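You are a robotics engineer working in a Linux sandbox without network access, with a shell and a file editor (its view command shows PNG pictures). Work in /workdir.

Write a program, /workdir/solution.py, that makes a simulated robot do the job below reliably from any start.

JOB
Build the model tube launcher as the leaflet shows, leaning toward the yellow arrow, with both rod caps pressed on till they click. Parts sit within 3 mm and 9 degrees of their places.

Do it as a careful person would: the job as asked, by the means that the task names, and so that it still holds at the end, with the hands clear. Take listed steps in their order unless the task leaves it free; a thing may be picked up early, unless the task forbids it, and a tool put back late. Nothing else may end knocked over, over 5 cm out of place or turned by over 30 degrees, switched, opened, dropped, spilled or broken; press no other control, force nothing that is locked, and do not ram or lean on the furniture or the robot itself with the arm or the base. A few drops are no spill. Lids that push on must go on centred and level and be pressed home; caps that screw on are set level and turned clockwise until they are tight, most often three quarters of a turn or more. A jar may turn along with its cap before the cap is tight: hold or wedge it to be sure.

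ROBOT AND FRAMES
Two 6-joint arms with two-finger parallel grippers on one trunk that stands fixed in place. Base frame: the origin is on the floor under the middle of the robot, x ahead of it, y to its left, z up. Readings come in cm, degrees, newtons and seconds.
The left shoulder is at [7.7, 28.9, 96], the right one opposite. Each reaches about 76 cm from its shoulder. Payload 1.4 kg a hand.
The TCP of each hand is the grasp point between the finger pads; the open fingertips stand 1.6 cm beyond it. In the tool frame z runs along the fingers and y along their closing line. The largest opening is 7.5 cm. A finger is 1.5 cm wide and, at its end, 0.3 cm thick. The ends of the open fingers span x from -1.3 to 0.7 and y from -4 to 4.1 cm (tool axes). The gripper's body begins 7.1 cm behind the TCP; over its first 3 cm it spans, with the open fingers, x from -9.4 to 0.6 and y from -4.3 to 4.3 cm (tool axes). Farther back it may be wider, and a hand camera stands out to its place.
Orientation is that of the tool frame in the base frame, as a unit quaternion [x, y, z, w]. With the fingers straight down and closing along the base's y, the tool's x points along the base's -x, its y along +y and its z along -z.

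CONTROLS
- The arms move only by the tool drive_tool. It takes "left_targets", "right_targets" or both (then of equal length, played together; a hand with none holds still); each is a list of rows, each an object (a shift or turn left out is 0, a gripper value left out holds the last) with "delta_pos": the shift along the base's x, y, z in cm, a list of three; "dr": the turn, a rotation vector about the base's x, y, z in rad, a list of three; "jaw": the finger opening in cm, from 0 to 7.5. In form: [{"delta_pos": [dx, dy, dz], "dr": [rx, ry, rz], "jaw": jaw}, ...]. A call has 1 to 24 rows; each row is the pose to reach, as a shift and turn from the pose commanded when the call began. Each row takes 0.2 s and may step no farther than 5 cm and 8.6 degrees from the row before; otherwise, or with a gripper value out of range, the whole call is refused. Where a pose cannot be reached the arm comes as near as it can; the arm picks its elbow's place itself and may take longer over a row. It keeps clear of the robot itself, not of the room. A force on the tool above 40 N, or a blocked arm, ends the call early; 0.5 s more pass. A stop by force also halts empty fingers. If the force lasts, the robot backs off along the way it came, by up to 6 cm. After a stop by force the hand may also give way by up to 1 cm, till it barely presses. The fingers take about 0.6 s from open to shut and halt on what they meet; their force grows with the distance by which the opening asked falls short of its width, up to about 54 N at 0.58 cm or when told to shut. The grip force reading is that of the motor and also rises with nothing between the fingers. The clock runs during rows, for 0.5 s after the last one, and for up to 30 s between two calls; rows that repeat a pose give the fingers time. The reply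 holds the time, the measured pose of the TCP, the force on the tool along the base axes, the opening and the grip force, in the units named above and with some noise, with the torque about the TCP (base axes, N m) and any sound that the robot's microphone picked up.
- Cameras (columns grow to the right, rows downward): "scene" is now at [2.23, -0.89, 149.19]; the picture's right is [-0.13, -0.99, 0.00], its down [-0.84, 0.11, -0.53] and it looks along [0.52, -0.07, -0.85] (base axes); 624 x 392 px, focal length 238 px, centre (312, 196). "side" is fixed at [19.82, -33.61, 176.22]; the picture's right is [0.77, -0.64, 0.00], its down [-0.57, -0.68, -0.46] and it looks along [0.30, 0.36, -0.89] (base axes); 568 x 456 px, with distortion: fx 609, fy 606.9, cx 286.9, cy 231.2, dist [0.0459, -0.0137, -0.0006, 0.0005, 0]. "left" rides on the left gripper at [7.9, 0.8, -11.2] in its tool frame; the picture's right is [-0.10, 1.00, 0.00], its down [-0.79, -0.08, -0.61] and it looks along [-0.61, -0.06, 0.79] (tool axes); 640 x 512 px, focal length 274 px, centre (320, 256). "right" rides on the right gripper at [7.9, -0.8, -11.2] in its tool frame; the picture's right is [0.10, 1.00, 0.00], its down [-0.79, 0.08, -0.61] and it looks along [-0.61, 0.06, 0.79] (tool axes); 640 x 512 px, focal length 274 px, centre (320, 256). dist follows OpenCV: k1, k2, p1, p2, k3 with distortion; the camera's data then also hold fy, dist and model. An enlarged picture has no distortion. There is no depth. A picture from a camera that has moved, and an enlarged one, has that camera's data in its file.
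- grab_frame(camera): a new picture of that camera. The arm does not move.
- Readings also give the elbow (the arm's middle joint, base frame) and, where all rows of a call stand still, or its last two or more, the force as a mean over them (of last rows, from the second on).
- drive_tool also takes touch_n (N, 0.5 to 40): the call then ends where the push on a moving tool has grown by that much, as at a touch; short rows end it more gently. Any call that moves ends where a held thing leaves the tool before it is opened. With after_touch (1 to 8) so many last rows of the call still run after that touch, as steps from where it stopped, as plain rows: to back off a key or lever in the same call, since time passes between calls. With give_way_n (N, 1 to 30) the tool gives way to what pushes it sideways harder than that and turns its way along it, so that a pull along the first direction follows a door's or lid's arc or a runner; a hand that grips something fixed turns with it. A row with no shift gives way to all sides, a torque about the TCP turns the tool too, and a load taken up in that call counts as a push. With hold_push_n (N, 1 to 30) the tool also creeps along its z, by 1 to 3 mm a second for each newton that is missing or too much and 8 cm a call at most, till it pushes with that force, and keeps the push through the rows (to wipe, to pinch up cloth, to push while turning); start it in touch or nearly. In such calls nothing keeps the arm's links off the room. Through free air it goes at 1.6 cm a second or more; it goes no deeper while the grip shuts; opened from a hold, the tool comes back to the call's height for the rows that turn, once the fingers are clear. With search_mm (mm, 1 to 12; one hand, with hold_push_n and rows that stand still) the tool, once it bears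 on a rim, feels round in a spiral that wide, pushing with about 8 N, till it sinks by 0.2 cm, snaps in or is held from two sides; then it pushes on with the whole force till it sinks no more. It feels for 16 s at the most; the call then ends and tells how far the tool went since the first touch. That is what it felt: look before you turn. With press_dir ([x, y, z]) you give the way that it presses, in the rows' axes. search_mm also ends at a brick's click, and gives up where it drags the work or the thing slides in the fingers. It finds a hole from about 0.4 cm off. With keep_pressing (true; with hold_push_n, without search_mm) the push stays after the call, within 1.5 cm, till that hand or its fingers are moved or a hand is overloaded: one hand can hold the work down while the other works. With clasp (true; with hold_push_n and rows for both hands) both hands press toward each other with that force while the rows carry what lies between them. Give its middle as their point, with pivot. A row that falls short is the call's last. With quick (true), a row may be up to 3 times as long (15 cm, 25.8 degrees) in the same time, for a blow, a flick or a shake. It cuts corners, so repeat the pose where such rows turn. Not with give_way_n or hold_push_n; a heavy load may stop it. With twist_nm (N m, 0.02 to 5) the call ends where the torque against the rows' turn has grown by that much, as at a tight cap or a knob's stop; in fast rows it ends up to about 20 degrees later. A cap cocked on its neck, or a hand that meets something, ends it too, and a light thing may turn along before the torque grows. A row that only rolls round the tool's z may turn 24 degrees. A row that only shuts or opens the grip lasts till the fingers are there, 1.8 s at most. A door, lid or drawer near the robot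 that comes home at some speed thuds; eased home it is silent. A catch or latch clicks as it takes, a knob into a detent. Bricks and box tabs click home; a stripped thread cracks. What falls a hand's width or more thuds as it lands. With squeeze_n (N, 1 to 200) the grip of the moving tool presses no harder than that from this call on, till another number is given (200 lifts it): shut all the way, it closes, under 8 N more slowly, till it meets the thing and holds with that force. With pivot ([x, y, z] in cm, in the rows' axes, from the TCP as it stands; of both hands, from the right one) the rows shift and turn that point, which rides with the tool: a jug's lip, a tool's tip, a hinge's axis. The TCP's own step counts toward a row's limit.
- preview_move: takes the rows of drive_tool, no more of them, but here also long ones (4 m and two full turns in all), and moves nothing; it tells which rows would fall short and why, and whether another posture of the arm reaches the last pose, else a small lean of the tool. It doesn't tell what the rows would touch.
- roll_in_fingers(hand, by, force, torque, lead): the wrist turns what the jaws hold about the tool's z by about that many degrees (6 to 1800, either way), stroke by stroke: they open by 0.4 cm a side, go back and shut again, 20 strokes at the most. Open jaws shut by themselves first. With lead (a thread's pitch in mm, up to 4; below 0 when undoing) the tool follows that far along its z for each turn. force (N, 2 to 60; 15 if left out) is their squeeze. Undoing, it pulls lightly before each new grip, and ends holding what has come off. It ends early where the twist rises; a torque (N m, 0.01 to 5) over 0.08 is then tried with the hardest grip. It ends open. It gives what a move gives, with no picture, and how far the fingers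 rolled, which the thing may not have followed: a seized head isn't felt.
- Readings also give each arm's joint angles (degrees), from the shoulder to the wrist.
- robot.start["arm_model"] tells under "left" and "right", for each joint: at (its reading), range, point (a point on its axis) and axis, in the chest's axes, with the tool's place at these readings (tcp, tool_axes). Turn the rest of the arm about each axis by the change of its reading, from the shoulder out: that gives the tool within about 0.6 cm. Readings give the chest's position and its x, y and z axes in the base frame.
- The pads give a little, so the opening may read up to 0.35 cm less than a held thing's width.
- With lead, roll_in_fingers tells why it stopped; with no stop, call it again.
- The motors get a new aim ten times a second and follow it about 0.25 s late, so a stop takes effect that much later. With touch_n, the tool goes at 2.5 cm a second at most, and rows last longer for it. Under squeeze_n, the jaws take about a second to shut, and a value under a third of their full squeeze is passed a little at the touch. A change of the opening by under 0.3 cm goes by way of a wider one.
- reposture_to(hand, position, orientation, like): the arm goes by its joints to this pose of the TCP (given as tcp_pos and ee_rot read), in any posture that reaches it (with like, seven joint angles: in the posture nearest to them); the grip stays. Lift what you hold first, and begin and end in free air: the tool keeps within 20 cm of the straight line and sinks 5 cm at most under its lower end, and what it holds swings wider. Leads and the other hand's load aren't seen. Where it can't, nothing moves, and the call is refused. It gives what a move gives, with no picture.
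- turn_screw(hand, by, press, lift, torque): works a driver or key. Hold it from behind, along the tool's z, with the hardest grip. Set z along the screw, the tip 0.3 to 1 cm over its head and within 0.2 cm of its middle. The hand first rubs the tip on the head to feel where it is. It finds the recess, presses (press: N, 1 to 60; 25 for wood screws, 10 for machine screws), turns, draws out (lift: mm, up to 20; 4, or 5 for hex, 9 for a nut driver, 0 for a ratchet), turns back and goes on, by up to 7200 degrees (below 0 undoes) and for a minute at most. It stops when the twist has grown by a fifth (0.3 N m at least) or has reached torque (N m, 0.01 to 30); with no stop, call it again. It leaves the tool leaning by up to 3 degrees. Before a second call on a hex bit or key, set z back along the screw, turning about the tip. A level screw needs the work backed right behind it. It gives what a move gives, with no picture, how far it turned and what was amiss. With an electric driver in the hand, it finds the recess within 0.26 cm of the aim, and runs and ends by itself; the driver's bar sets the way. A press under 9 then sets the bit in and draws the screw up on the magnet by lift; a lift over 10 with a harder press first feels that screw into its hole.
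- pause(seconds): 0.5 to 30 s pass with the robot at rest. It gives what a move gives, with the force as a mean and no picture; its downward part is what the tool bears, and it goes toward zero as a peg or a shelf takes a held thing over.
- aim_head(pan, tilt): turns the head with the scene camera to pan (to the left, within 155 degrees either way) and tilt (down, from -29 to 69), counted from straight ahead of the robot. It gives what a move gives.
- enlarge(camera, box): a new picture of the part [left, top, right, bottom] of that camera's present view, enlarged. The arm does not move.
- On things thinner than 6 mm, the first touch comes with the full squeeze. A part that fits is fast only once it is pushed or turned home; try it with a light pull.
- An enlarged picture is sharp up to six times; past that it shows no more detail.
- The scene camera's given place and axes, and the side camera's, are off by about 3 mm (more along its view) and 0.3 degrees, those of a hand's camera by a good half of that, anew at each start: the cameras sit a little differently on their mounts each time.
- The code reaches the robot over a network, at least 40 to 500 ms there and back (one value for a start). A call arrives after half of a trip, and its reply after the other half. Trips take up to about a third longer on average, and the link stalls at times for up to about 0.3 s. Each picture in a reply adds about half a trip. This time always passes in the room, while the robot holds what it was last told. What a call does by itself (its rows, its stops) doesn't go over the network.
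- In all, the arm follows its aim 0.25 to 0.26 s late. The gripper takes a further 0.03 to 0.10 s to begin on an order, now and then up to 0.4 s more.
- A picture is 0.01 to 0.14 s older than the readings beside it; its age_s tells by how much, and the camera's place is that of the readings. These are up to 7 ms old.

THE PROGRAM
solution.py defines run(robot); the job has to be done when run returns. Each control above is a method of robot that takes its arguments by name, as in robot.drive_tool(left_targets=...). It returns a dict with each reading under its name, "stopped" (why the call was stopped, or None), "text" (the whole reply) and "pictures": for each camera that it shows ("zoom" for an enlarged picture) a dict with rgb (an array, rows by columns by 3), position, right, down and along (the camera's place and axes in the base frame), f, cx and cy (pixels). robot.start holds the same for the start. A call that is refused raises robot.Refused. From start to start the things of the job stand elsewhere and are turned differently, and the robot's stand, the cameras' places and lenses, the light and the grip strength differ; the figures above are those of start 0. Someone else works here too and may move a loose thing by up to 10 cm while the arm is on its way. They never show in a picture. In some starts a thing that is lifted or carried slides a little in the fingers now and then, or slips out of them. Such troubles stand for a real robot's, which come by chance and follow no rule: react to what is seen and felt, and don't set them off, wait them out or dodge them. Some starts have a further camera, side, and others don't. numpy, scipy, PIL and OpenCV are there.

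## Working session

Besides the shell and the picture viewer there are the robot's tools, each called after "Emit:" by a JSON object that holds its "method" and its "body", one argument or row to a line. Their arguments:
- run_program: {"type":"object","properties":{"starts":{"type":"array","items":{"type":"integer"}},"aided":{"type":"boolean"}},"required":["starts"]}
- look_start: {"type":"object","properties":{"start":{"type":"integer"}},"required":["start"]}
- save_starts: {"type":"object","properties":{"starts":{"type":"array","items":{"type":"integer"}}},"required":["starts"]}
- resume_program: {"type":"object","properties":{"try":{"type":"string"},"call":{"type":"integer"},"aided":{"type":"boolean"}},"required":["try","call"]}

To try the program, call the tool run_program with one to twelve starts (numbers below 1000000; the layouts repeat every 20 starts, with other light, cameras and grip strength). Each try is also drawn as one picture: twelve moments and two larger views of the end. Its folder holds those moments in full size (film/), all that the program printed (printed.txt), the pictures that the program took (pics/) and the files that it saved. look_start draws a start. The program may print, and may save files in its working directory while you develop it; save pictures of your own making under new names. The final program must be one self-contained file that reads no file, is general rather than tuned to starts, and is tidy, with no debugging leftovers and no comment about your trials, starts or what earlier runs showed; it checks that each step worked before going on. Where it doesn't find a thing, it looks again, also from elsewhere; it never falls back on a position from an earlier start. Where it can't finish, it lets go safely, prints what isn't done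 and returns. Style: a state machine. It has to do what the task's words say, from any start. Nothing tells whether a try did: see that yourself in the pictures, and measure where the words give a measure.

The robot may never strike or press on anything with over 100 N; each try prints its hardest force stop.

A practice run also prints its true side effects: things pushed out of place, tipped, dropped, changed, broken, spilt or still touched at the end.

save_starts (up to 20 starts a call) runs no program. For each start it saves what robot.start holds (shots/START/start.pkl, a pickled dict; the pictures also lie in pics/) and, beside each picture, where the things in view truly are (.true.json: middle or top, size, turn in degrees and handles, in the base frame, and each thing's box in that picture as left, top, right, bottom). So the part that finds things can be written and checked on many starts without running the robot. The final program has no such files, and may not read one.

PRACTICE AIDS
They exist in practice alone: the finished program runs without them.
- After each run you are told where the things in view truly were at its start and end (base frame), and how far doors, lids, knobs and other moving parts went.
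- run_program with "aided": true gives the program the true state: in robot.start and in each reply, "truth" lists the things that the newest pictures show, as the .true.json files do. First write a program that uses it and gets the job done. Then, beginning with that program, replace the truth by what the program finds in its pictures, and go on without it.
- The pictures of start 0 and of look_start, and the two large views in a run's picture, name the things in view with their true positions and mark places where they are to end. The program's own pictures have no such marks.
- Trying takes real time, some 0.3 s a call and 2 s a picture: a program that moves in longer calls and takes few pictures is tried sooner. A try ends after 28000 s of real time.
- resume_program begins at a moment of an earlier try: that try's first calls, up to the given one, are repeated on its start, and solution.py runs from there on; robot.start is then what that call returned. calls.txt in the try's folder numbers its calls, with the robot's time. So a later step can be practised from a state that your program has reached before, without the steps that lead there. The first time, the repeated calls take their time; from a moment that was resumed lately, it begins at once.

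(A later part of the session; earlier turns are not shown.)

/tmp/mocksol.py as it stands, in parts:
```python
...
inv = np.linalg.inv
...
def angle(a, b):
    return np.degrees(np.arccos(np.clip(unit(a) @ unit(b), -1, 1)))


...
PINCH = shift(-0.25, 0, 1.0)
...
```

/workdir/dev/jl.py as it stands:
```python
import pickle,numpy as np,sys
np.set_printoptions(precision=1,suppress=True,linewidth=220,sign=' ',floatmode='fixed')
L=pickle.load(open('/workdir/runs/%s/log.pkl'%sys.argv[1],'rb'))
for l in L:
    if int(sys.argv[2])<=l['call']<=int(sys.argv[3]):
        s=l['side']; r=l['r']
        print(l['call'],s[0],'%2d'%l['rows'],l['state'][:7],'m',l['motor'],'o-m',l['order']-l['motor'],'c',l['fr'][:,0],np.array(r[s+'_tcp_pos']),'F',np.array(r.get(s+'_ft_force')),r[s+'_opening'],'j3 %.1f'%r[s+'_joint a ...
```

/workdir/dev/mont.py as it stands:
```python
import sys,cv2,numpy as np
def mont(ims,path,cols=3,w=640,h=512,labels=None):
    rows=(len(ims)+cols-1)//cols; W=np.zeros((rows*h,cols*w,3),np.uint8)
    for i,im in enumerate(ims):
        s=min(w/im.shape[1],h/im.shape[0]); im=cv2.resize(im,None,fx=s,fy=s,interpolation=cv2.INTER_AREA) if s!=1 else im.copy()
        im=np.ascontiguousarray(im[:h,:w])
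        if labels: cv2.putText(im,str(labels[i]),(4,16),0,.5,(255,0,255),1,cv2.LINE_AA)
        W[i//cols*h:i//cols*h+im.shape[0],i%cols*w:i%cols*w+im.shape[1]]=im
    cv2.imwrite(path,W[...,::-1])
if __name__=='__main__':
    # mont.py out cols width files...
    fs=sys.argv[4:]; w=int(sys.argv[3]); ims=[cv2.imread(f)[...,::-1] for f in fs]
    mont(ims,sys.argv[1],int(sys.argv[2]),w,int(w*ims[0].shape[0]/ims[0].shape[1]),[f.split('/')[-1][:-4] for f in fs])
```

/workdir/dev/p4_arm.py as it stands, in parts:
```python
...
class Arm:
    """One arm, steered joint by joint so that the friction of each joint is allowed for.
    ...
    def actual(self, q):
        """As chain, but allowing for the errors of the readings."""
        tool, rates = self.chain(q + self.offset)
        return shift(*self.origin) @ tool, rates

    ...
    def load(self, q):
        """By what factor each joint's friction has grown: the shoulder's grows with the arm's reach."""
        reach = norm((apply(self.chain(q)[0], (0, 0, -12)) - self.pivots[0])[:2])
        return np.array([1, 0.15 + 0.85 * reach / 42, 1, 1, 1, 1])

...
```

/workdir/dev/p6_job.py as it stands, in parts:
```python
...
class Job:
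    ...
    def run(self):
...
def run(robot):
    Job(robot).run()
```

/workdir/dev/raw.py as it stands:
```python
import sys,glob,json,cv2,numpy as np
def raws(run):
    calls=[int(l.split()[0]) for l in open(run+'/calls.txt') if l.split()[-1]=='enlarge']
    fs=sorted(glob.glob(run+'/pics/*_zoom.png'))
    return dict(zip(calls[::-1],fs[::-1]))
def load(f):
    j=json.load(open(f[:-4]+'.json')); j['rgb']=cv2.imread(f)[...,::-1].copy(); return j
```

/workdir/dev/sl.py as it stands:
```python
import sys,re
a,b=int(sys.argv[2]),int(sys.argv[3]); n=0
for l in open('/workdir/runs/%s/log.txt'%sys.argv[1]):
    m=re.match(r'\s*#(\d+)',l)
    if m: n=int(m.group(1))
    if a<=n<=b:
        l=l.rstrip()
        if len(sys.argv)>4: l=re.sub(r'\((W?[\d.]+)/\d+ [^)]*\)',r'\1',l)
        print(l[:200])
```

```bash
cd /workdir; python3 dev/sl.py 025_start44 151 230 s | cut -c1-210 | grep -v 'obs\|push' ; python3 dev/sl.py 025_start47 155 170 s | cut -c1-210| grep -v 'obs\|push'; for r in 025_start44 025_start47; do python3 dev/jl.py $r 144 151 | cut -c1-170; done; ls runs/025_start44/f1[456]* runs/025_start44/f2[01]*
```

```text
  #151 check  0.77 h0.97 0.15 W0.18
Trouble: the rod cap is not in its place
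#151 recover rod cap t=296 open 2.99
#151 survey
   loose {'rod cap': [], 'red tube': [[51.1, -11.9, 75.2, 0], [57.1, -16.7, 75.2, 0], [57.1, -11.9, 75.2, 0]], 'blue tube': [[51.1, -21.5, 75.2, 0], [51.1, -16.7, 75.2, 0], [57.1, -21.5, 75.2, 0]]}
#155 choose rod cap t=305
#155 look_around
#169 choose rod cap t=344
  #171 see -15.1 0.1 -33.8 r 0.1 -0.6 0.4  0.92
  #173 see -5.7 -1.9 -9.6 r 0.0 -0.1 0.2  0.93
#176 carry open 1.48
#189 press
  #190 heard 'snap'
  #194 check  0.78 h0.96 0.85 W0.30
#194 choose rod cap t=386
  #197 see -15.1 0.6 -34.0 r -0.1 -0.5 0.3  0.89
  #199 see -6.2 -1.8 -9.5 r 0.0 -0.4 0.0  0.83
#202 carry open 1.48
  #203 STOPPED stopped in row 10 (right hand): the held thing left the tool; the commanded pose is now the measured one
Trouble: the right arm stopped: stopped in row 10 (right hand): the held thing left the tool; the commanded pose is now the measured one
#203 recover rod cap t=405 open 0.00
#204 revisit
  #206 check  0.75 h0.98 0.30 W0.21
Trouble: the rod cap is not in its place
#206 recover rod cap t=411 open 2.99
#206 survey
   loose {'rod cap': [], 'red tube': [[51.1, -11.9, 75.2, 0], [57.1, -16.7, 75.2, 0], [57.1, -11.9, 75.2, 0]], 'blue tube': [[51.1, -21.5, 75.2, 0], [51.1, -16.7, 75.2, 0], [57.1, -21.5, 75.2, 0]]}
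#210 choose rod cap t=419
#210 look_around
#224 choose rod cap t=459
  #226 see -13.4 1.1 -32.7 r 0 -0.6 0.3  0.84
  #228 see -4.4 -0.7 -8.6 r -0.2 -0.2 0.1  0.80
  #155 check  0.81 h0.97 0.22 W0.18
Trouble: the rod cap is not in its place
#155 recover rod cap t=311 open 2.99
#155 survey
   loose {'rod cap': [[43.8, -21.0, 75.3, 0], [43.8, -26.4, 75.3, 0]], 'red tube': [[51.8, -12.0, 75.6, 0], [57.8, -16.8, 75.6, 0], [57.8, -12.0, 75.6, 0]], 'blue tube': [[51.8, -21.6, 75.6, 0], [51.8
#159 choose rod cap t=320
  #162 see -18.2 -0.8 -33.3 r -0.8 0 -0.3  0.85
  #164 see -5.7 -0.3 -9.9 r -0.3 -0.4 -0.4  0.91
#167 carry open 1.45
144 r  6 approac m [ 16.4  26.7 125.2  -1.3  97.0  11.8] o-m [ 0.6  1.3  0.9 -1.4  1.3  0.6] c [ 0.0 -0.3 -0.1 -0.1  0.0  0.0] [ 43.5 -20.2  77.8] F [ 0.2 -1.2  1.7] 3.56
145 r  3 close r m [ 16.3  26.5 125.2  -1.2  97.0  11.7] o-m [ 0.1 -0.1 -0.2 -0.2  0.0  0.1] c [ 0.0 -0.3 -0.2 -0.1  0.0  0.0] [ 43.5 -20.2  77.9] F [ 0.0 -0.3 -1.2] 1.48
146 r 10 close r m [  16.2   22.0  123.3    5.6   96.9   11.6] o-m [ 0.1 -2.1 -1.1  1.0  0.1  0.1] c [ 0.0 -0.3 -0.2 -0.1  0.0  0.0] [ 43.5 -20.3  80.7] F [-0.1 -0.4 -2.0
147 r 15 carry r m [  16.5    9.6  109.4   31.7   97.6   12.5] o-m [ 0.0 -0.3 -0.2 -0.1  0.0  0.0] c [ 0.0 -0.3 -0.2 -0.1  0.0  0.0] [ 43.5 -20.2  92.3] F [-0.2 -0.5 -0.3
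148 r  3 recover m [  16.4    9.6  109.4   31.7   97.6   12.2] o-m [ 0.1 -0.3 -0.1 -0.1  0.0  0.3] c [ 0.0 -0.3 -0.2 -0.1  0.0  0.0] [ 43.5 -20.3  92.4] F [ 0.8  0.5  0.2
149 r 13 revisit m [  46.8   18.0   91.3   36.5  116.7   35.6] o-m [ 0.3  1.4 -2.0 -1.0  3.2  2.1] c [ 0.0 -0.3 -0.2 -0.1  0.0  0.0] [40.9 -0.4 97.3] F [-1.6 -2.6 -1.2] 2
150 r 13 revisit m [  57.7   36.7   73.1   34.8  129.5   44.0] o-m [-0.2  1.9 -0.1 -0.9 -0.0 -0.2] c [ 0.0 -0.3 -0.2 -0.1  0.0  0.0] [ 41.4  10.5  94.6] F [-1.2  0.8  1.0
144 r 13 approac m [  14.4   24.8  118.4   12.3   95.0   12.0] o-m [ 0.2  1.4  0.7 -1.2  0.2  0.3] c [-0.0 -0.2 -0.2 -0.1 -0.0  0.0] [ 43.5 -21.0  80.2] F [ 0.6 -0.3  1.4
146 r  9 approac m [  14.6   28.7  119.8    7.3   95.5   12.3] o-m [ 0.2  1.1  0.9 -1.2  0.2  0.1] c [-0.0 -0.2 -0.2 -0.1 -0.0  0.0] [ 43.4 -20.9  77.7] F [ 0.0 -0.5  0.8
148 r  5 approac m [  14.9   29.9  120.5    5.2   95.8   12.3] o-m [ 0.6  1.6  0.6 -1.2  1.2  1.1] c [-0.0 -0.2 -0.2 -0.1 -0.0  0.0] [ 43.3 -20.9  76.8] F [ 0.3 -0.3  1.7
149 r  3 close r m [  14.8   29.9  120.5    5.2   95.7   12.3] o-m [ 0.1 -0.2 -0.2 -0.1  0.1  0.1] c [-0.0 -0.2 -0.2 -0.1  0.0  0.0] [ 43.4 -20.9  76.9] F [-1.3 -0.5 -0.5
150 r  9 close r m [  14.7   25.5  118.9   11.7   95.7   12.3] o-m [ 0.1 -2.1 -1.2  1.1  0.1  0.1] c [-0.0 -0.2 -0.2 -0.1  0.0  0.0] [ 43.3 -21.0  79.7] F [ 0.1  0.3 -1.9
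151 r 15 carry r m [  20.4   14.3  105.5   33.9   99.5   17.3] o-m [-0.0 -0.2 -0.2 -0.1  0.0  0.0] c [-0.0 -0.2 -0.2 -0.1  0.0  0.0] [ 43.7 -17.6  91.2] F [ 1.0 -1.3 -0.4
runs/025_start44/f141.jpg
runs/025_start44/f143.jpg
runs/025_start44/f151.jpg
runs/025_start44/f206.jpg
```

```bash
cd /workdir/dev; grep -m1 loose ../runs/025_start44/log.txt | cut -c1-400; python3 - <<'E'
from lib import *
R=raws('/workdir/runs/025_start44'); print([c for c in sorted(R) if c<20 or 140<c<230])
import subprocess
subprocess.run(['python3','mont.py','../pics/m0.png','3','420']+[R[c] for c in (sorted(c for c in R if c<20)[-1],155,169,171,210,226)])
E
```

```text
   loose {'rod cap': [[43.2, -20.9, 74.9, 0], [43.2, -26.4, 74.9, 0]], 'cradle': [[59.7, 22.1, 74.8, 0]], 'spacer': [[43.2, -15.4, 74.8, 0], [43.2, -10.0, 74.9, 0]], 'guide plate': [[42.3, 22.0, 74.9, 0]], 'breech plate': [[51.1, 22.0, 74.9, 0]], 'red tube': [[51.1, -11.9, 75.2, 0], [57.1, -16.7, 75.2, 0], [57.1, -11.9, 75.2, 0]], 'blue tube': [[51.1, -21.5, 75.2, 0], [51.1, -16.7, 75.2, 0], [57.1
[6, 9, 14, 17, 18, 141, 143, 151, 154, 155, 158, 160, 164, 166, 169, 171, 173, 179, 181, 183, 185, 187, 189, 194, 197, 199, 206, 209, 210, 213, 215, 219, 221, 224, 226, 228]
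```

View /workdir/pics/m0.png

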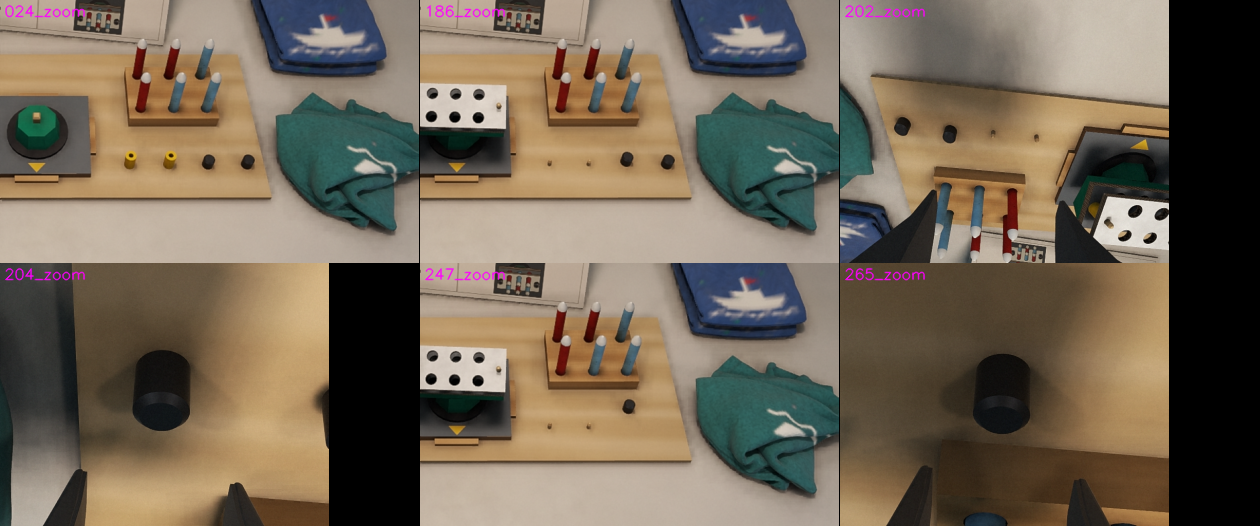

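```bash
cd /workdir/dev; cat > t_cap.py <<'E'
from lib import *
import types,re
for run in sorted(glob.glob('/workdir/runs/0*_start*')):
    n=int(run.split('/')[-1][:3])
    if n<int(sys.argv[1]) or not os.path.exists(run+'/fits.pkl'): continue
    st=sorted(glob.glob(run+'/state*.pkl'))
    if len(st)<5: continue
    S=pickle.load(open(st[0],'rb')); F=pickle.load(open(run+'/fits.pkl','rb')); L=pickle.load(open(run+'/log.pkl','rb')); out=''
    cl=[e for p,e in zip(L,L[1:]) if e['state']=='close '+sys.argv[2] and p['state']!=e['state']]
    for e0 in cl:
        a=Arm(types.SimpleNamespace(start=S['start']),e0['side']); vars(a).update(S['arms'][e0['side']=='right'])
        c=e0['call']; f=[x for x in F if x['call']<c][-1]; part=f['camera']@f['seen']
        e=[e for e in L if e['call']<c][-1]; T=inv(part)@a.actual(e['q'])[0]
        g=[x for x in F if x['call']>c][0]; H=inv(g['eye']@g['seen']); p=(T@PINCH)[:3,3]; h=(H@PINCH)[:3,3]
        out+=' | %.0f° x%.2f y%.2f z%.2f o%.2f -> '%(angle(-T[:3,2],Z),*p,e0['r'][e0['side']+'_opening'])+('%.0f° x%.2f z%.2f'%(angle(-H[:3,2],Z),h[0],h[2]) if g['state'].startswith('carry') else 'LOST')
    print(run[-11:],out)
E
python3 t_cap.py 19 'rod cap'
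```

```text
019_start27  | 25° x-0.14 y-0.07 z1.09 o1.48 -> 25° x-0.14 z1.05 | 25° x-0.02 y0.05 z1.14 o1.48 -> 25° x-0.01 z1.20
019_start28  | 25° x0.10 y-0.13 z1.21 o1.48 -> 25° x0.12 z1.17 | 25° x0.01 y-0.25 z1.11 o1.48 -> 25° x0.06 z1.10
019_start29  | 25° x0.11 y-0.01 z1.22 o1.48 -> 25° x0.15 z1.18 | 25° x0.11 y0.02 z1.16 o1.48 -> 26° x0.20 z1.23
019_start30  | 25° x0.12 y-0.01 z1.26 o1.46 -> 25° x0.13 z1.26 | 25° x-0.03 y-0.16 z1.18 o1.48 -> 25° x-0.03 z1.15
019_start31  | 25° x-0.06 y-0.11 z1.07 o1.48 -> 25° x-0.05 z1.05 | 25° x-0.00 y0.04 z1.13 o1.48 -> 25° x-0.00 z1.09
019_start32  | 25° x0.01 y0.02 z1.19 o1.49 -> 26° x0.03 z1.15 | 25° x0.01 y-0.03 z1.16 o1.49 -> 25° x0.01 z1.12
019_start33  | 25° x0.01 y0.09 z1.25 o1.47 -> 26° x-0.02 z1.22 | 25° x0.01 y-0.02 z1.17 o1.47 -> 25° x-0.01 z1.15
019_start34  | 25° x0.11 y0.05 z1.18 o1.48 -> 25° x0.12 z1.17 | 25° x-0.05 y-0.17 z1.13 o1.48 -> 25° x-0.05 z1.09
019_start35  | 25° x0.03 y0.01 z1.20 o1.49 -> 25° x-0.01 z1.21 | 25° x-0.07 y-0.04 z1.04 o1.49 -> 25° x-0.06 z1.07
019_start36  | 25° x0.08 y0.01 z1.23 o1.48 -> 25° x0.10 z1.20 | 25° x0.07 y-0.07 z1.23 o1.48 -> 25° x0.07 z1.17
019_start37  | 25° x0.18 y-0.13 z1.17 o1.46 -> 25° x0.12 z1.19 | 25° x-0.08 y-0.17 z1.06 o1.48 -> 25° x-0.18 z1.01
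019_start39  | 25° x0.04 y-0.08 z1.20 o1.48 -> 25° x-0.01 z1.04 | 25° x0.04 y-0.01 z1.21 o1.47 -> 25° x-0.04 z1.06
025_start38  | 25° x-0.02 y-0.15 z1.20 o1.46 -> 25° x-0.03 z1.21 | 25° x0.01 y-0.06 z1.10 o1.46 -> 25° x-0.02 z1.09
025_start40  | 25° x0.15 y0.11 z1.18 o1.48 -> 25° x0.16 z1.15 | 25° x0.04 y0.00 z1.14 o1.48 -> 25° x0.07 z1.11
025_start41  | 25° x0.10 y-0.04 z1.27 o1.48 -> 25° x0.10 z1.20 | 25° x0.00 y-0.24 z1.24 o1.48 -> 25° x-0.01 z1.21
025_start42  | 25° x0.13 y-0.01 z1.27 o1.49 -> 25° x0.11 z1.28 | 25° x0.08 y-0.06 z1.11 o1.49 -> 25° x0.07 z1.07
025_start43  | 25° x0.11 y-0.05 z1.20 o1.48 -> 25° x0.14 z1.16 | 25° x0.04 y0.10 z1.11 o1.48 -> 25° x0.04 z1.08
025_start44  | 25° x0.06 y-0.05 z1.24 o1.48 -> LOST | 25° x0.09 y-0.13 z1.23 o1.48 -> 26° x0.10 z1.22 | 25° x0.05 y-0.05 z1.20 o1.48 -> LOST | 25° x-0.04 y0.06 z1.12 o1.48 -> 25° x-0.00 z1.07
025_start45  | 25° x-0.07 y-0.05 z1.09 o1.48 -> 25° x-0.01 z1.03 | 25° x0.08 y-0.28 z1.15 o1.48 -> 25° x0.09 z1.09
025_start46  | 25° x0.11 y0.01 z1.13 o1.47 -> 25° x0.12 z1.08 | 25° x-0.23 y0.06 z1.05 o1.50 -> 25° x-0.20 z0.98
025_start47  | 25° x0.03 y-0.06 z1.31 o1.47 -> LOST | 25° x-0.03 y-0.10 z1.07 o1.45 -> 25° x-0.02 z1.03 | 25° x0.11 y-0.03 z1.19 o1.47 -> 25° x0.13 z1.17
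025_start48  | 25° x0.10 y-0.28 z1.23 o1.48 -> 25° x0.09 z1.24 | 25° x0.25 y-0.05 z1.26 o1.48 -> 26° x0.24 z1.27
```

```bash
cd /workdir; python3 dev/sl.py 025_start38 18 62 s | cut -c1-100; python3 dev/jl.py 025_start38 19 36 | cut -c1-175; python3 dev/sl.py 025_start46 18 40 s | cut -c1-120;
```

```text
#18 choose cradle t=52
  #21 see -10.9 -6.2 -30.4 r 1.0 0.3 -0.7  0.97
  #23 see -2.2 2.6 -2.6 r -0.4 0.0 0.4  0.98
#28 carry open 5.02
  #30 obs -0.9 -1.6 33.7 r 0.1 3.2 -1.0  0.97 1.00
  #32 obs -5.0 0.4 14.4 r 0.1 1.1 0.1  0.97 0.97
  #34 obs -4.6 0.2 14.3 r 0.0 0.9 0.1  0.98 0.97
  #36 obs 0.5 -1.0 18.4 r -0.1 -0.1 0.2  0.97 0.98
  #38 obs 0.1 -0.6 13.6 r -0.1 -0.2 0.2  0.97 0.97
  #40 obs -2.9 0.8 14.8 r 0.2 0.4 -0.3  0.97 0.96
  #42 obs -1.6 0.1 16.2 r 0.0 0.2 0  0.98 0.97
  #44 obs -2.6 0.7 14.2 r 0.1 0.3 0  0.98 0.97
  #46 obs -0.1 -0.8 20.8 r -0.1 0.0 -0.1  0.97 0.99
  #48 obs -2.6 0.9 16.1 r 0.2 0.3 0  0.97 0.97
  #50 obs -0.7 -0.1 17.6 r 0.0 0 0  0.96 0.99
  #52 obs -0.2 -0.3 12.3 r -0.2 -0.3 0  0.98 0.95
  #54 obs 0.6 -0.8 19.6 r -0.1 -0.2 -0.1  0.97 0.97
  #56 obs -0.3 -0.2 10.6 r -0.2 -0.3 -0.1  0.96 0.98
  #58 obs -0.2 -0.2 4.4 r -0.2 -0.4 -0.1  0.97 0.94
  #61 check  0.98 0.98
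#61 choose breech plate t=142
19 l 16 approac m [  3.5  52.8  43.0  74.4  70.7 -70.3] o-m [ 0.2  2.1 -2.7  2.9 -0.9 -1.5] c [ 0.0 -0.3 -0.2 -0.2  0.0  0.0] [ 56.5  25.4  91.1] F [-5.4  0.7 -1.8] 7.01   
20 l 15 approac m [  6.1  75.4  23.3  75.5  70.0 -79.2] o-m [ 0.3 -0.5  0.5 -1.3  0.9  0.5] c [ 0.0 -0.3 -0.2 -0.2  0.0  0.0] [ 59.8  22.6  80.4] F [ 2.3  0.1  0.7] 7.01   
22 l 11 approac m [  6.0  75.7  29.5  67.4  69.8 -79.9] o-m [-0.2  2.8 -5.6  2.1 -0.1 -0.7] c [ 0.0 -0.5 -0.2 -0.2  0.0  0.0] [ 60.7  22.6  77.5] F [ 2.4 -0.1  1.1] 7.01   
24 l  5 approac m [  5.8  74.0  33.1  66.3  69.5 -79.6] o-m [-0.4 -1.3 -1.4 -0.7 -0.9  0.7] c [ 0.0 -0.5 -0.2 -0.1 -0.0  0.0] [ 60.2  22.7  77.4] F [ 3.9 -0.1 -2.0] 7.01   
25 l  6 approac m [  5.6  75.4  29.3  67.7  69.7 -79.7] o-m [-0.3  1.0  0.2  0.3  1.0  0.1] c [-0.0 -0.6 -0.3 -0.1 -0.0  0.0] [ 60.8  22.9  77.8] F [-1.0 -0.3  0.9] 7.01   
26 l  5 approac m [  5.7  74.2  32.0  66.0  69.6 -79.6] o-m [-0.1  0.6 -0.5 -0.5  0.1 -0.0] c [-0.0 -0.6 -0.3 -0.1 -0.0  0.0] [ 60.7  22.8  77.8] F [-4.7 -0.1  0.5] 7.01   
27 l  3 close c m [  5.8  73.9  32.4  65.9  69.6 -79.7] o-m [-0.1 -0.3 -0.7 -0.0 -0.0  0.0] c [-0.0 -0.6 -0.3 -0.1 -0.0  0.0] [ 60.6  22.7  77.9] F [ 1.5  0.0  0.0] 5.02   
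28 l 11 close c m [  5.9  73.7  26.0  72.9  69.6 -79.7] o-m [-0.1  1.9 -2.8  1.6 -0.0  0.0] c [-0.0 -0.6 -0.3 -0.1 -0.0  0.0] [ 60.4  22.6  80.8] F [-4.9 -0.2 -1.0] 5.02   
29 l 24 carry c m [ 30.6  49.6  61.5  56.2  72.0 -54.1] o-m [-0.1  1.2  0.6 -1.2  0.3  0.1] c [-0.0 -0.6 -0.3 -0.1 -0.0  0.0] [ 48.1   3.1  85.6] F [ 0.6  0.3  1.2] 5.02   
31 l 15 insert  m [ 31.1  46.8  70.6  47.6  73.5 -52.6] o-m [ 0.3 -2.2  0.7 -2.2  1.5  0.5] c [-0.0 -0.6 -0.3 -0.1 -0.0  0.0] [ 47.7   3.2  83.9] F [ 3.8 -2.3  0.0] 5.02   
33 l  8 insert  m [ 31.1  47.0  70.8  47.2  73.6 -52.7] o-m [ 0.0  1.1  1.2 -3.0  1.4 -1.1] c [ 0.0 -0.6 -0.3 -0.1  0.0  0.0] [ 47.7   3.3  83.7] F [ 0.9 -0.2  6.9] 5.02   
35 l  5 insert  m [ 30.8  46.7  69.9  47.2  74.0 -52.7] o-m [-0.4 -2.0 -1.1 -0.2  1.0 -1.0] c [ 0.0 -0.6 -0.3 -0.1  0.0  0.0] [ 48.3   3.4  84.3] F [-1.1  0.1 -1.5] 5.02   
#18 choose cradle t=49
#18 look_around
#27 choose cradle t=88
  #30 see -13.6 -0.8 -48.9 r -1.2 0.3 0.2  0.96
  #32 see -0.5 -4.6 -3.8 r -0.4 0.3 0.2  0.96
#35 carry open 5.00
  #38 obs -2.8 1.5 26.0 r 1.0 3.0 -1.0  0.98 0.97
```

```bash
cd /workdir/dev; wc -l p*.py dbg.py; cat build.sh; cat p1_geom.py p2_models.py
```

```text
  200 p1_geom.py
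   94 p2_models.py
  185 p3_fit.py
  234 p4_arm.py
  148 p5_find.py
  567 p6_job.py
   35 photo1.py
   25 play.py
   28 play2.py
   11 plot.py
    9 pr.py
   16 probe.py
  119 dbg.py
 1671 total
#!/bin/bash
# build.sh [stop_after] [resume state]   |  build.sh final
cd /workdir/dev
cat p1_geom.py p2_models.py p3_fit.py p4_arm.py p5_find.py p6_job.py > ../solution.py
if [ "$1" != final ]; then cat dbg.py >> ../solution.py; echo "STOP_AFTER = ${1:-99}; RESUME = '$2'" >> ../solution.py; fi
cd ..; python3 -c "import solution"
"""Builds the model tube launcher with two arms, guided by the head and hand cameras.

Every part has a small solid model whose edges are fitted to the pictures. The arms'
own readings are only good to some millimetres and degrees, so each grasp and each
fit is aimed by where the hand's camera sees the part and its place.
Lengths are in cm, angles in degrees unless a rotation vector is meant.
"""
from itertools import product

import cv2
import numpy as np
from scipy.spatial import ConvexHull
from scipy.spatial.transform import Rotation

inv = np.linalg.inv
norm = np.linalg.norm
X, Y, Z = np.eye(3)


# ---------------------------------------------------------------- poses

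def turn(vector):
    """Rotation matrix of a rotation vector (rad)."""
    return cv2.Rodrigues(np.asarray(vector, float))[0]


def turn_vector(matrix):
    return Rotation.from_matrix(matrix[:3, :3]).as_rotvec()


def pose(rotation=np.eye(3), position=(0, 0, 0)):
    out = np.eye(4)
    out[:3, :3] = rotation
    out[:3, 3] = position
    return out


def shift(x=0.0, y=0.0, z=0.0):
    return pose(position=(x, y, z))


def spin(axis, degrees):
    return pose(turn(np.radians(degrees) * np.asarray(axis)))


def apply(transform, points):
    return np.asarray(points, float) @ transform[:3, :3].T + transform[:3, 3]


def unit(vector):
    vector = np.asarray(vector, float)
    return vector / np.maximum(norm(vector, axis=-1, keepdims=True), 1e-12)


def angle(a, b):
    return np.degrees(np.arccos(np.clip(unit(a) @ unit(b), -1, 1)))


def swing(a, b):
    """The least rotation that takes direction a to direction b."""
    return turn(unit(np.cross(a, b)) * np.radians(angle(a, b)))


def difference(goal, start):
    """The shift and the rotation vector, in the outer frame, that lead from start to goal."""
    return np.r_[goal[:3, 3] - start[:3, 3], turn_vector(goal[:3, :3] @ start[:3, :3].T)]


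def heading(transform):
    return np.degrees(np.arctan2(transform[1, 0], transform[0, 0]))


# ---------------------------------------------------------------- solid models

class Shape:
    """Points along a thing's edges, and the convex solids that it is made of."""

    def __init__(self):
        self.point = np.zeros((0, 3))
        self.tangent = np.zeros((0, 3))
        self.faces = np.zeros((0, 2, 3))
        self.cones = []
        self.solids = []

    def _edge(self, point, tangent, first, second):
        point, tangent, first, second = np.broadcast_arrays(point, tangent, first, second)
        self.point = np.vstack([self.point, point])
        self.tangent = np.vstack([self.tangent, unit(tangent)])
        self.faces = np.vstack([self.faces, np.stack([first, second], 1)])

    def line(self, a, b, first, second, pitch=0.25):
        a, b = np.asarray(a, float), np.asarray(b, float)
        count = max(2, int(round(norm(b - a) / pitch)))
        along = (np.arange(count)[:, None] + 0.75) / (count + 0.5)
        self._edge(a + along * (b - a), b - a, first, second)
        return self

    def solid(self, corners):
        corners = np.asarray(corners, float)
        planes = np.unique(ConvexHull(corners).equations.round(5), axis=0)
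        middle = corners.mean(0)
        self.solids.append((planes, middle, norm(corners - middle, axis=1).max()))
        return self

    def block(self, lower, upper, pitch=0.25):
        """A convex block between two outlines of equally many corners."""
        lower, upper = np.asarray(lower, float), np.asarray(upper, float)
        middle = (lower.mean(0) + upper.mean(0)) / 2

        def outward(a, b, c):
            normal = unit(np.cross(b - a, c - a))
            return normal * np.sign(normal @ (a - middle))

        count = len(lower)
        sides = [outward(lower[i], lower[(i + 1) % count], upper[i]) for i in range(count)]
        for i, side in enumerate(sides):
            j = (i + 1) % count
            self.line(lower[i], lower[j], side, outward(*lower[:3]), pitch)
            self.line(upper[i], upper[j], side, outward(*upper[:3]), pitch)
            self.line(lower[i], upper[i], side, sides[i - 1], pitch)
        return self.solid(np.vstack([lower, upper]))

    def circle(self, x, y, z, radius, first=(0, 1), second=(0, 1), count=24):
        """A rim about z; the normals of the faces that meet in it are (radial, axial)."""
        radial = ring(1.0, 0.0, count)
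        self._edge(radial * radius + (x, y, z), np.cross(Z, radial),
                   first[0] * radial + first[1] * Z, second[0] * radial + second[1] * Z)
        return self

    def lathe(self, profile, rims, y=0.0, count=24):
        """A convex round body from (radius, z) pairs; rims lists those that show as edges."""
        steps = np.diff(np.asarray(profile, float), axis=0)
        normals = [(0, -1)] + [unit((dz, -dr)) for dr, dz in steps] + [(0, 1)]
        for i in rims:
            self.circle(0, y, profile[i][1], profile[i][0], normals[i], normals[i + 1], count)
        for (r0, z0), (r1, z1) in zip(profile, profile[1:]):
            self.cones.append((np.array([0, y, z0]), np.array([0, y, z1]), r0, r1))
        return self.solid(np.vstack([ring(r, z, 12) + y * Y for r, z in profile]))

    def add(self, other, place=np.eye(4)):
        rotation = place[:3, :3]
        self._edge(apply(place, other.point), other.tangent @ rotation.T,
                   other.faces[:, 0] @ rotation.T, other.faces[:, 1] @ rotation.T)
        self.cones += [(apply(place, a), apply(place, b), r0, r1) for a, b, r0, r1 in other.cones]
        self.solids += [(planes @ inv(place), apply(place, middle), radius)
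                        for planes, middle, radius in other.solids]
        return self

    def outline(self, eye):
        """Points and tangents of the edges and outlines that show from eye."""
        sight = unit(eye - self.point)
        facing = np.einsum('nkc,nc->nk', self.faces, sight)
        sliver = (facing.min(1) > 0) & (facing.min(1) < 0.06)
        shown = (facing.max(1) > 0.06) & ~sliver
        points, tangents = [self.point[shown]], [self.tangent[shown]]
        for a, b, r0, r1 in self.cones:
            length = norm(b - a)
            axis = (b - a) / length
            height = (eye - a) @ axis
            across = eye - a - height * axis
            cosine = (r0 + (r1 - r0) * height / length) / max(norm(across), 1e-6)
            if abs(cosine) >= 0.98:
                continue
            count = max(2, int(round(length / 0.18)))
            along = (np.arange(count)[:, None] + 0.5) / count
            for side in (-1, 1):
                radial = cosine * unit(across) + side * np.sqrt(1 - cosine ** 2) * np.cross(axis, unit(across))
                start, end = a + r0 * radial, b + r1 * radial
                points.append(start + along * (end - start))
                tangents.append(np.tile(unit(end - start), (count, 1)))
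        points, tangents = np.vstack(points), np.vstack(tangents)
        free = ~self.hides(points, eye, -0.03)
        return points[free], tangents[free]

    def hides(self, points, eye, margin):
        """Which points lie behind (or in) this thing, grown by margin, as seen from eye."""
        hidden = np.zeros(len(points), bool)
        rays = eye - points
        sight = unit(rays)
        for planes, middle, radius in self.solids:
            near = np.flatnonzero(norm(np.cross(middle - points, sight), axis=1) < radius + abs(margin))
            depth = points[near] @ planes[:, :3].T + planes[:, 3] - margin
            rate = rays[near] @ planes[:, :3].T
            rate[np.abs(rate) < 1e-9] = 1e-9
            reach = -depth / rate
            enter = np.where(rate < 0, reach, 0).max(1, initial=0)
            leave = np.where(rate > 0, reach, 1).min(1, initial=1)
            hidden[near[enter < leave]] = True
        return hidden


def ring(radius, z, count):
    angles = (np.arange(count) + 0.5) * 2 * np.pi / count
    return np.column_stack([radius * np.cos(angles), radius * np.sin(angles), np.full(count, z)])


def square(half_x, half_y, z):
    return [(-half_x, -half_y, z), (half_x, -half_y, z), (half_x, half_y, z), (-half_x, half_y, z)]


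# ---------------------------------------------------------------- the kit and the hand

DOWN = pose(np.diag([-1.0, 1.0, -1.0]))
SLOPE = shift(z=2.366) @ spin(Y, -25)
PINCH = shift(-0.25, 0, 1.0)
PEG_FOOT, PEG_TOP = 4.5, 5.9
ROD_Y, ROD_LENGTH = 5.6, 6.2
BREECH, SPACER, GUIDE, CAP, TUBE = 1.4, 2.6, 1.0, 1.7, 10.4
STACK = BREECH + SPACER + GUIDE
TUBE_FOOT = 0.3
RACK_HOLES = [(x, y) for x in (-3, 3) for y in (-4.8, 0, 4.8)]
ARROW = [(-6.3, 0, 1.22), (-4.9, -1.2, 1.22), (-4.9, 1.2, 1.22)]


def mount_shape():
    shape = Shape().block(square(6.5, 7.5, 0), square(6.5, 7.5, 1.2), 0.4)
    shape.lathe([(4.39, 1.2), (4.39, 1.8)], [0, 1], count=56)
    shape.block(ring(3.4, 1.8, 8), ring(2.8, PEG_FOOT, 8))
    shape.block(square(0.5, 0.5, PEG_FOOT), square(0.5, 0.5, 5.6), 0.15)
    shape.block(square(0.5, 0.5, 5.6), square(0.35, 0.35, PEG_TOP), 0.15)
    for i in range(3):
        shape.line(ARROW[i - 1], ARROW[i], Z, Z, 0.2)
    return shape


def cradle_shape():
    foot = square(2.5, 6.5, 0)
    top = [(x, y, SLOPE[2, 3] + x * SLOPE[2, 0] / SLOPE[0, 0]) for x, y, _ in foot]
    rods = Shape()
    for y in (-ROD_Y, ROD_Y):
        rods.lathe([(0.3, 0), (0.3, ROD_LENGTH - 0.3), (0.135, ROD_LENGTH)], [0, 1, 2], y, 12)
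    return Shape().block(foot, top).add(rods, SLOPE)


def plate_shape(height):
    shape = Shape().block(square(2.8, 6.5, 0), square(2.8, 6.5, height))
    for y in (-3, 0, 3):
        shape.circle(-1.5, y, height, 0.75, count=20).circle(1.5, y, height, 0.75, count=20)
    return shape.circle(0, -ROD_Y, height, 0.35, count=12).circle(0, ROD_Y, height, 0.35, count=12)


def spacer_shape():
    return Shape().lathe([(0.75, 0), (0.75, SPACER)], [0, 1], count=36).circle(0, 0, SPACER, 0.35)


def cap_shape():
    return Shape().lathe([(0.8, 0), (0.8, 1.5), (0.6, CAP)], [0, 1, 2], count=36)


def tube_shape(width=1.4, rims=(0, 4)):
    profile = [(0.46, 0), (width / 2, 0.3), (width / 2, 9.2), (0.385 * width, 9.9), (0.155, TUBE)]
    return Shape().lathe(profile, rims, count=36).circle(0, 0, 9.18, 0.7, (1, 0), (1, 0), 36)


def rack_shape():
    shape = Shape().block(square(4.7, 6.5, 0), square(4.7, 6.5, 2.2), 0.4)
    for x, y in RACK_HOLES:
        shape.circle(x, y, 2.2, 0.78)
    return shape


def finger_cuts(opening, side):
    """Outlines of a finger in the tool's frame, from its tip back."""
    inner = side * (opening / 2 + 0.1)
    return [np.array([(back, inner, z), (front, inner, z), (front, inner + side * thick, z),
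                      (back, inner + side * thick, z)])
            for z, back, front, thick in ((1.6, -1.09, 0.55, 0.2), (-1.16, -2.99, 0.6, 0.65),
                                          (-4.5, -5.15, 0.64, 2.0), (-6.5, -6.45, 0.66, 2.4))]


def hand_shape(opening):
    """The fingers and the gripper's body in the tool's frame."""
    shape = Shape().solid(np.array(square(5, 5.5, -6.3) + square(5, 5.5, -10)) - 4.4 * X)
    for side in (-1, 1):
        cuts = finger_cuts(opening, side)
        for a, b in zip(cuts, cuts[1:]):
            shape.solid(np.vstack([a, b]))
        for a, b in zip(cuts[:2], cuts[1:3]):
            shape.line(a[0], b[0], -X, -side * Y, 0.15).line(a[2], b[2], X, X, 0.15)
        shape.line(cuts[0][1], cuts[0][2], X, X, 0.05)
    return shape


def hand_points(opening):
    """Points on the fingers and under the gripper's body and camera, to test for room."""
    points = [[(x, y, -7.1) for x in np.linspace(-9.4, 0.6, 8) for y in np.linspace(-4.3, 4.3, 7)],
              [(x, y, -9.5) for x in (4, 6, 8, 10) for y in (-2.2, 0, 2.2)]]
    for side in (-1, 1):
        cuts = finger_cuts(opening, side)
        for a, b in zip(cuts, cuts[1:]):
            edges = np.linspace(a, b, 4)
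            points.append(np.linspace(edges[:, [0, 3]], edges[:, [1, 2]], 4).reshape(-1, 3))
    return np.vstack(points)
```

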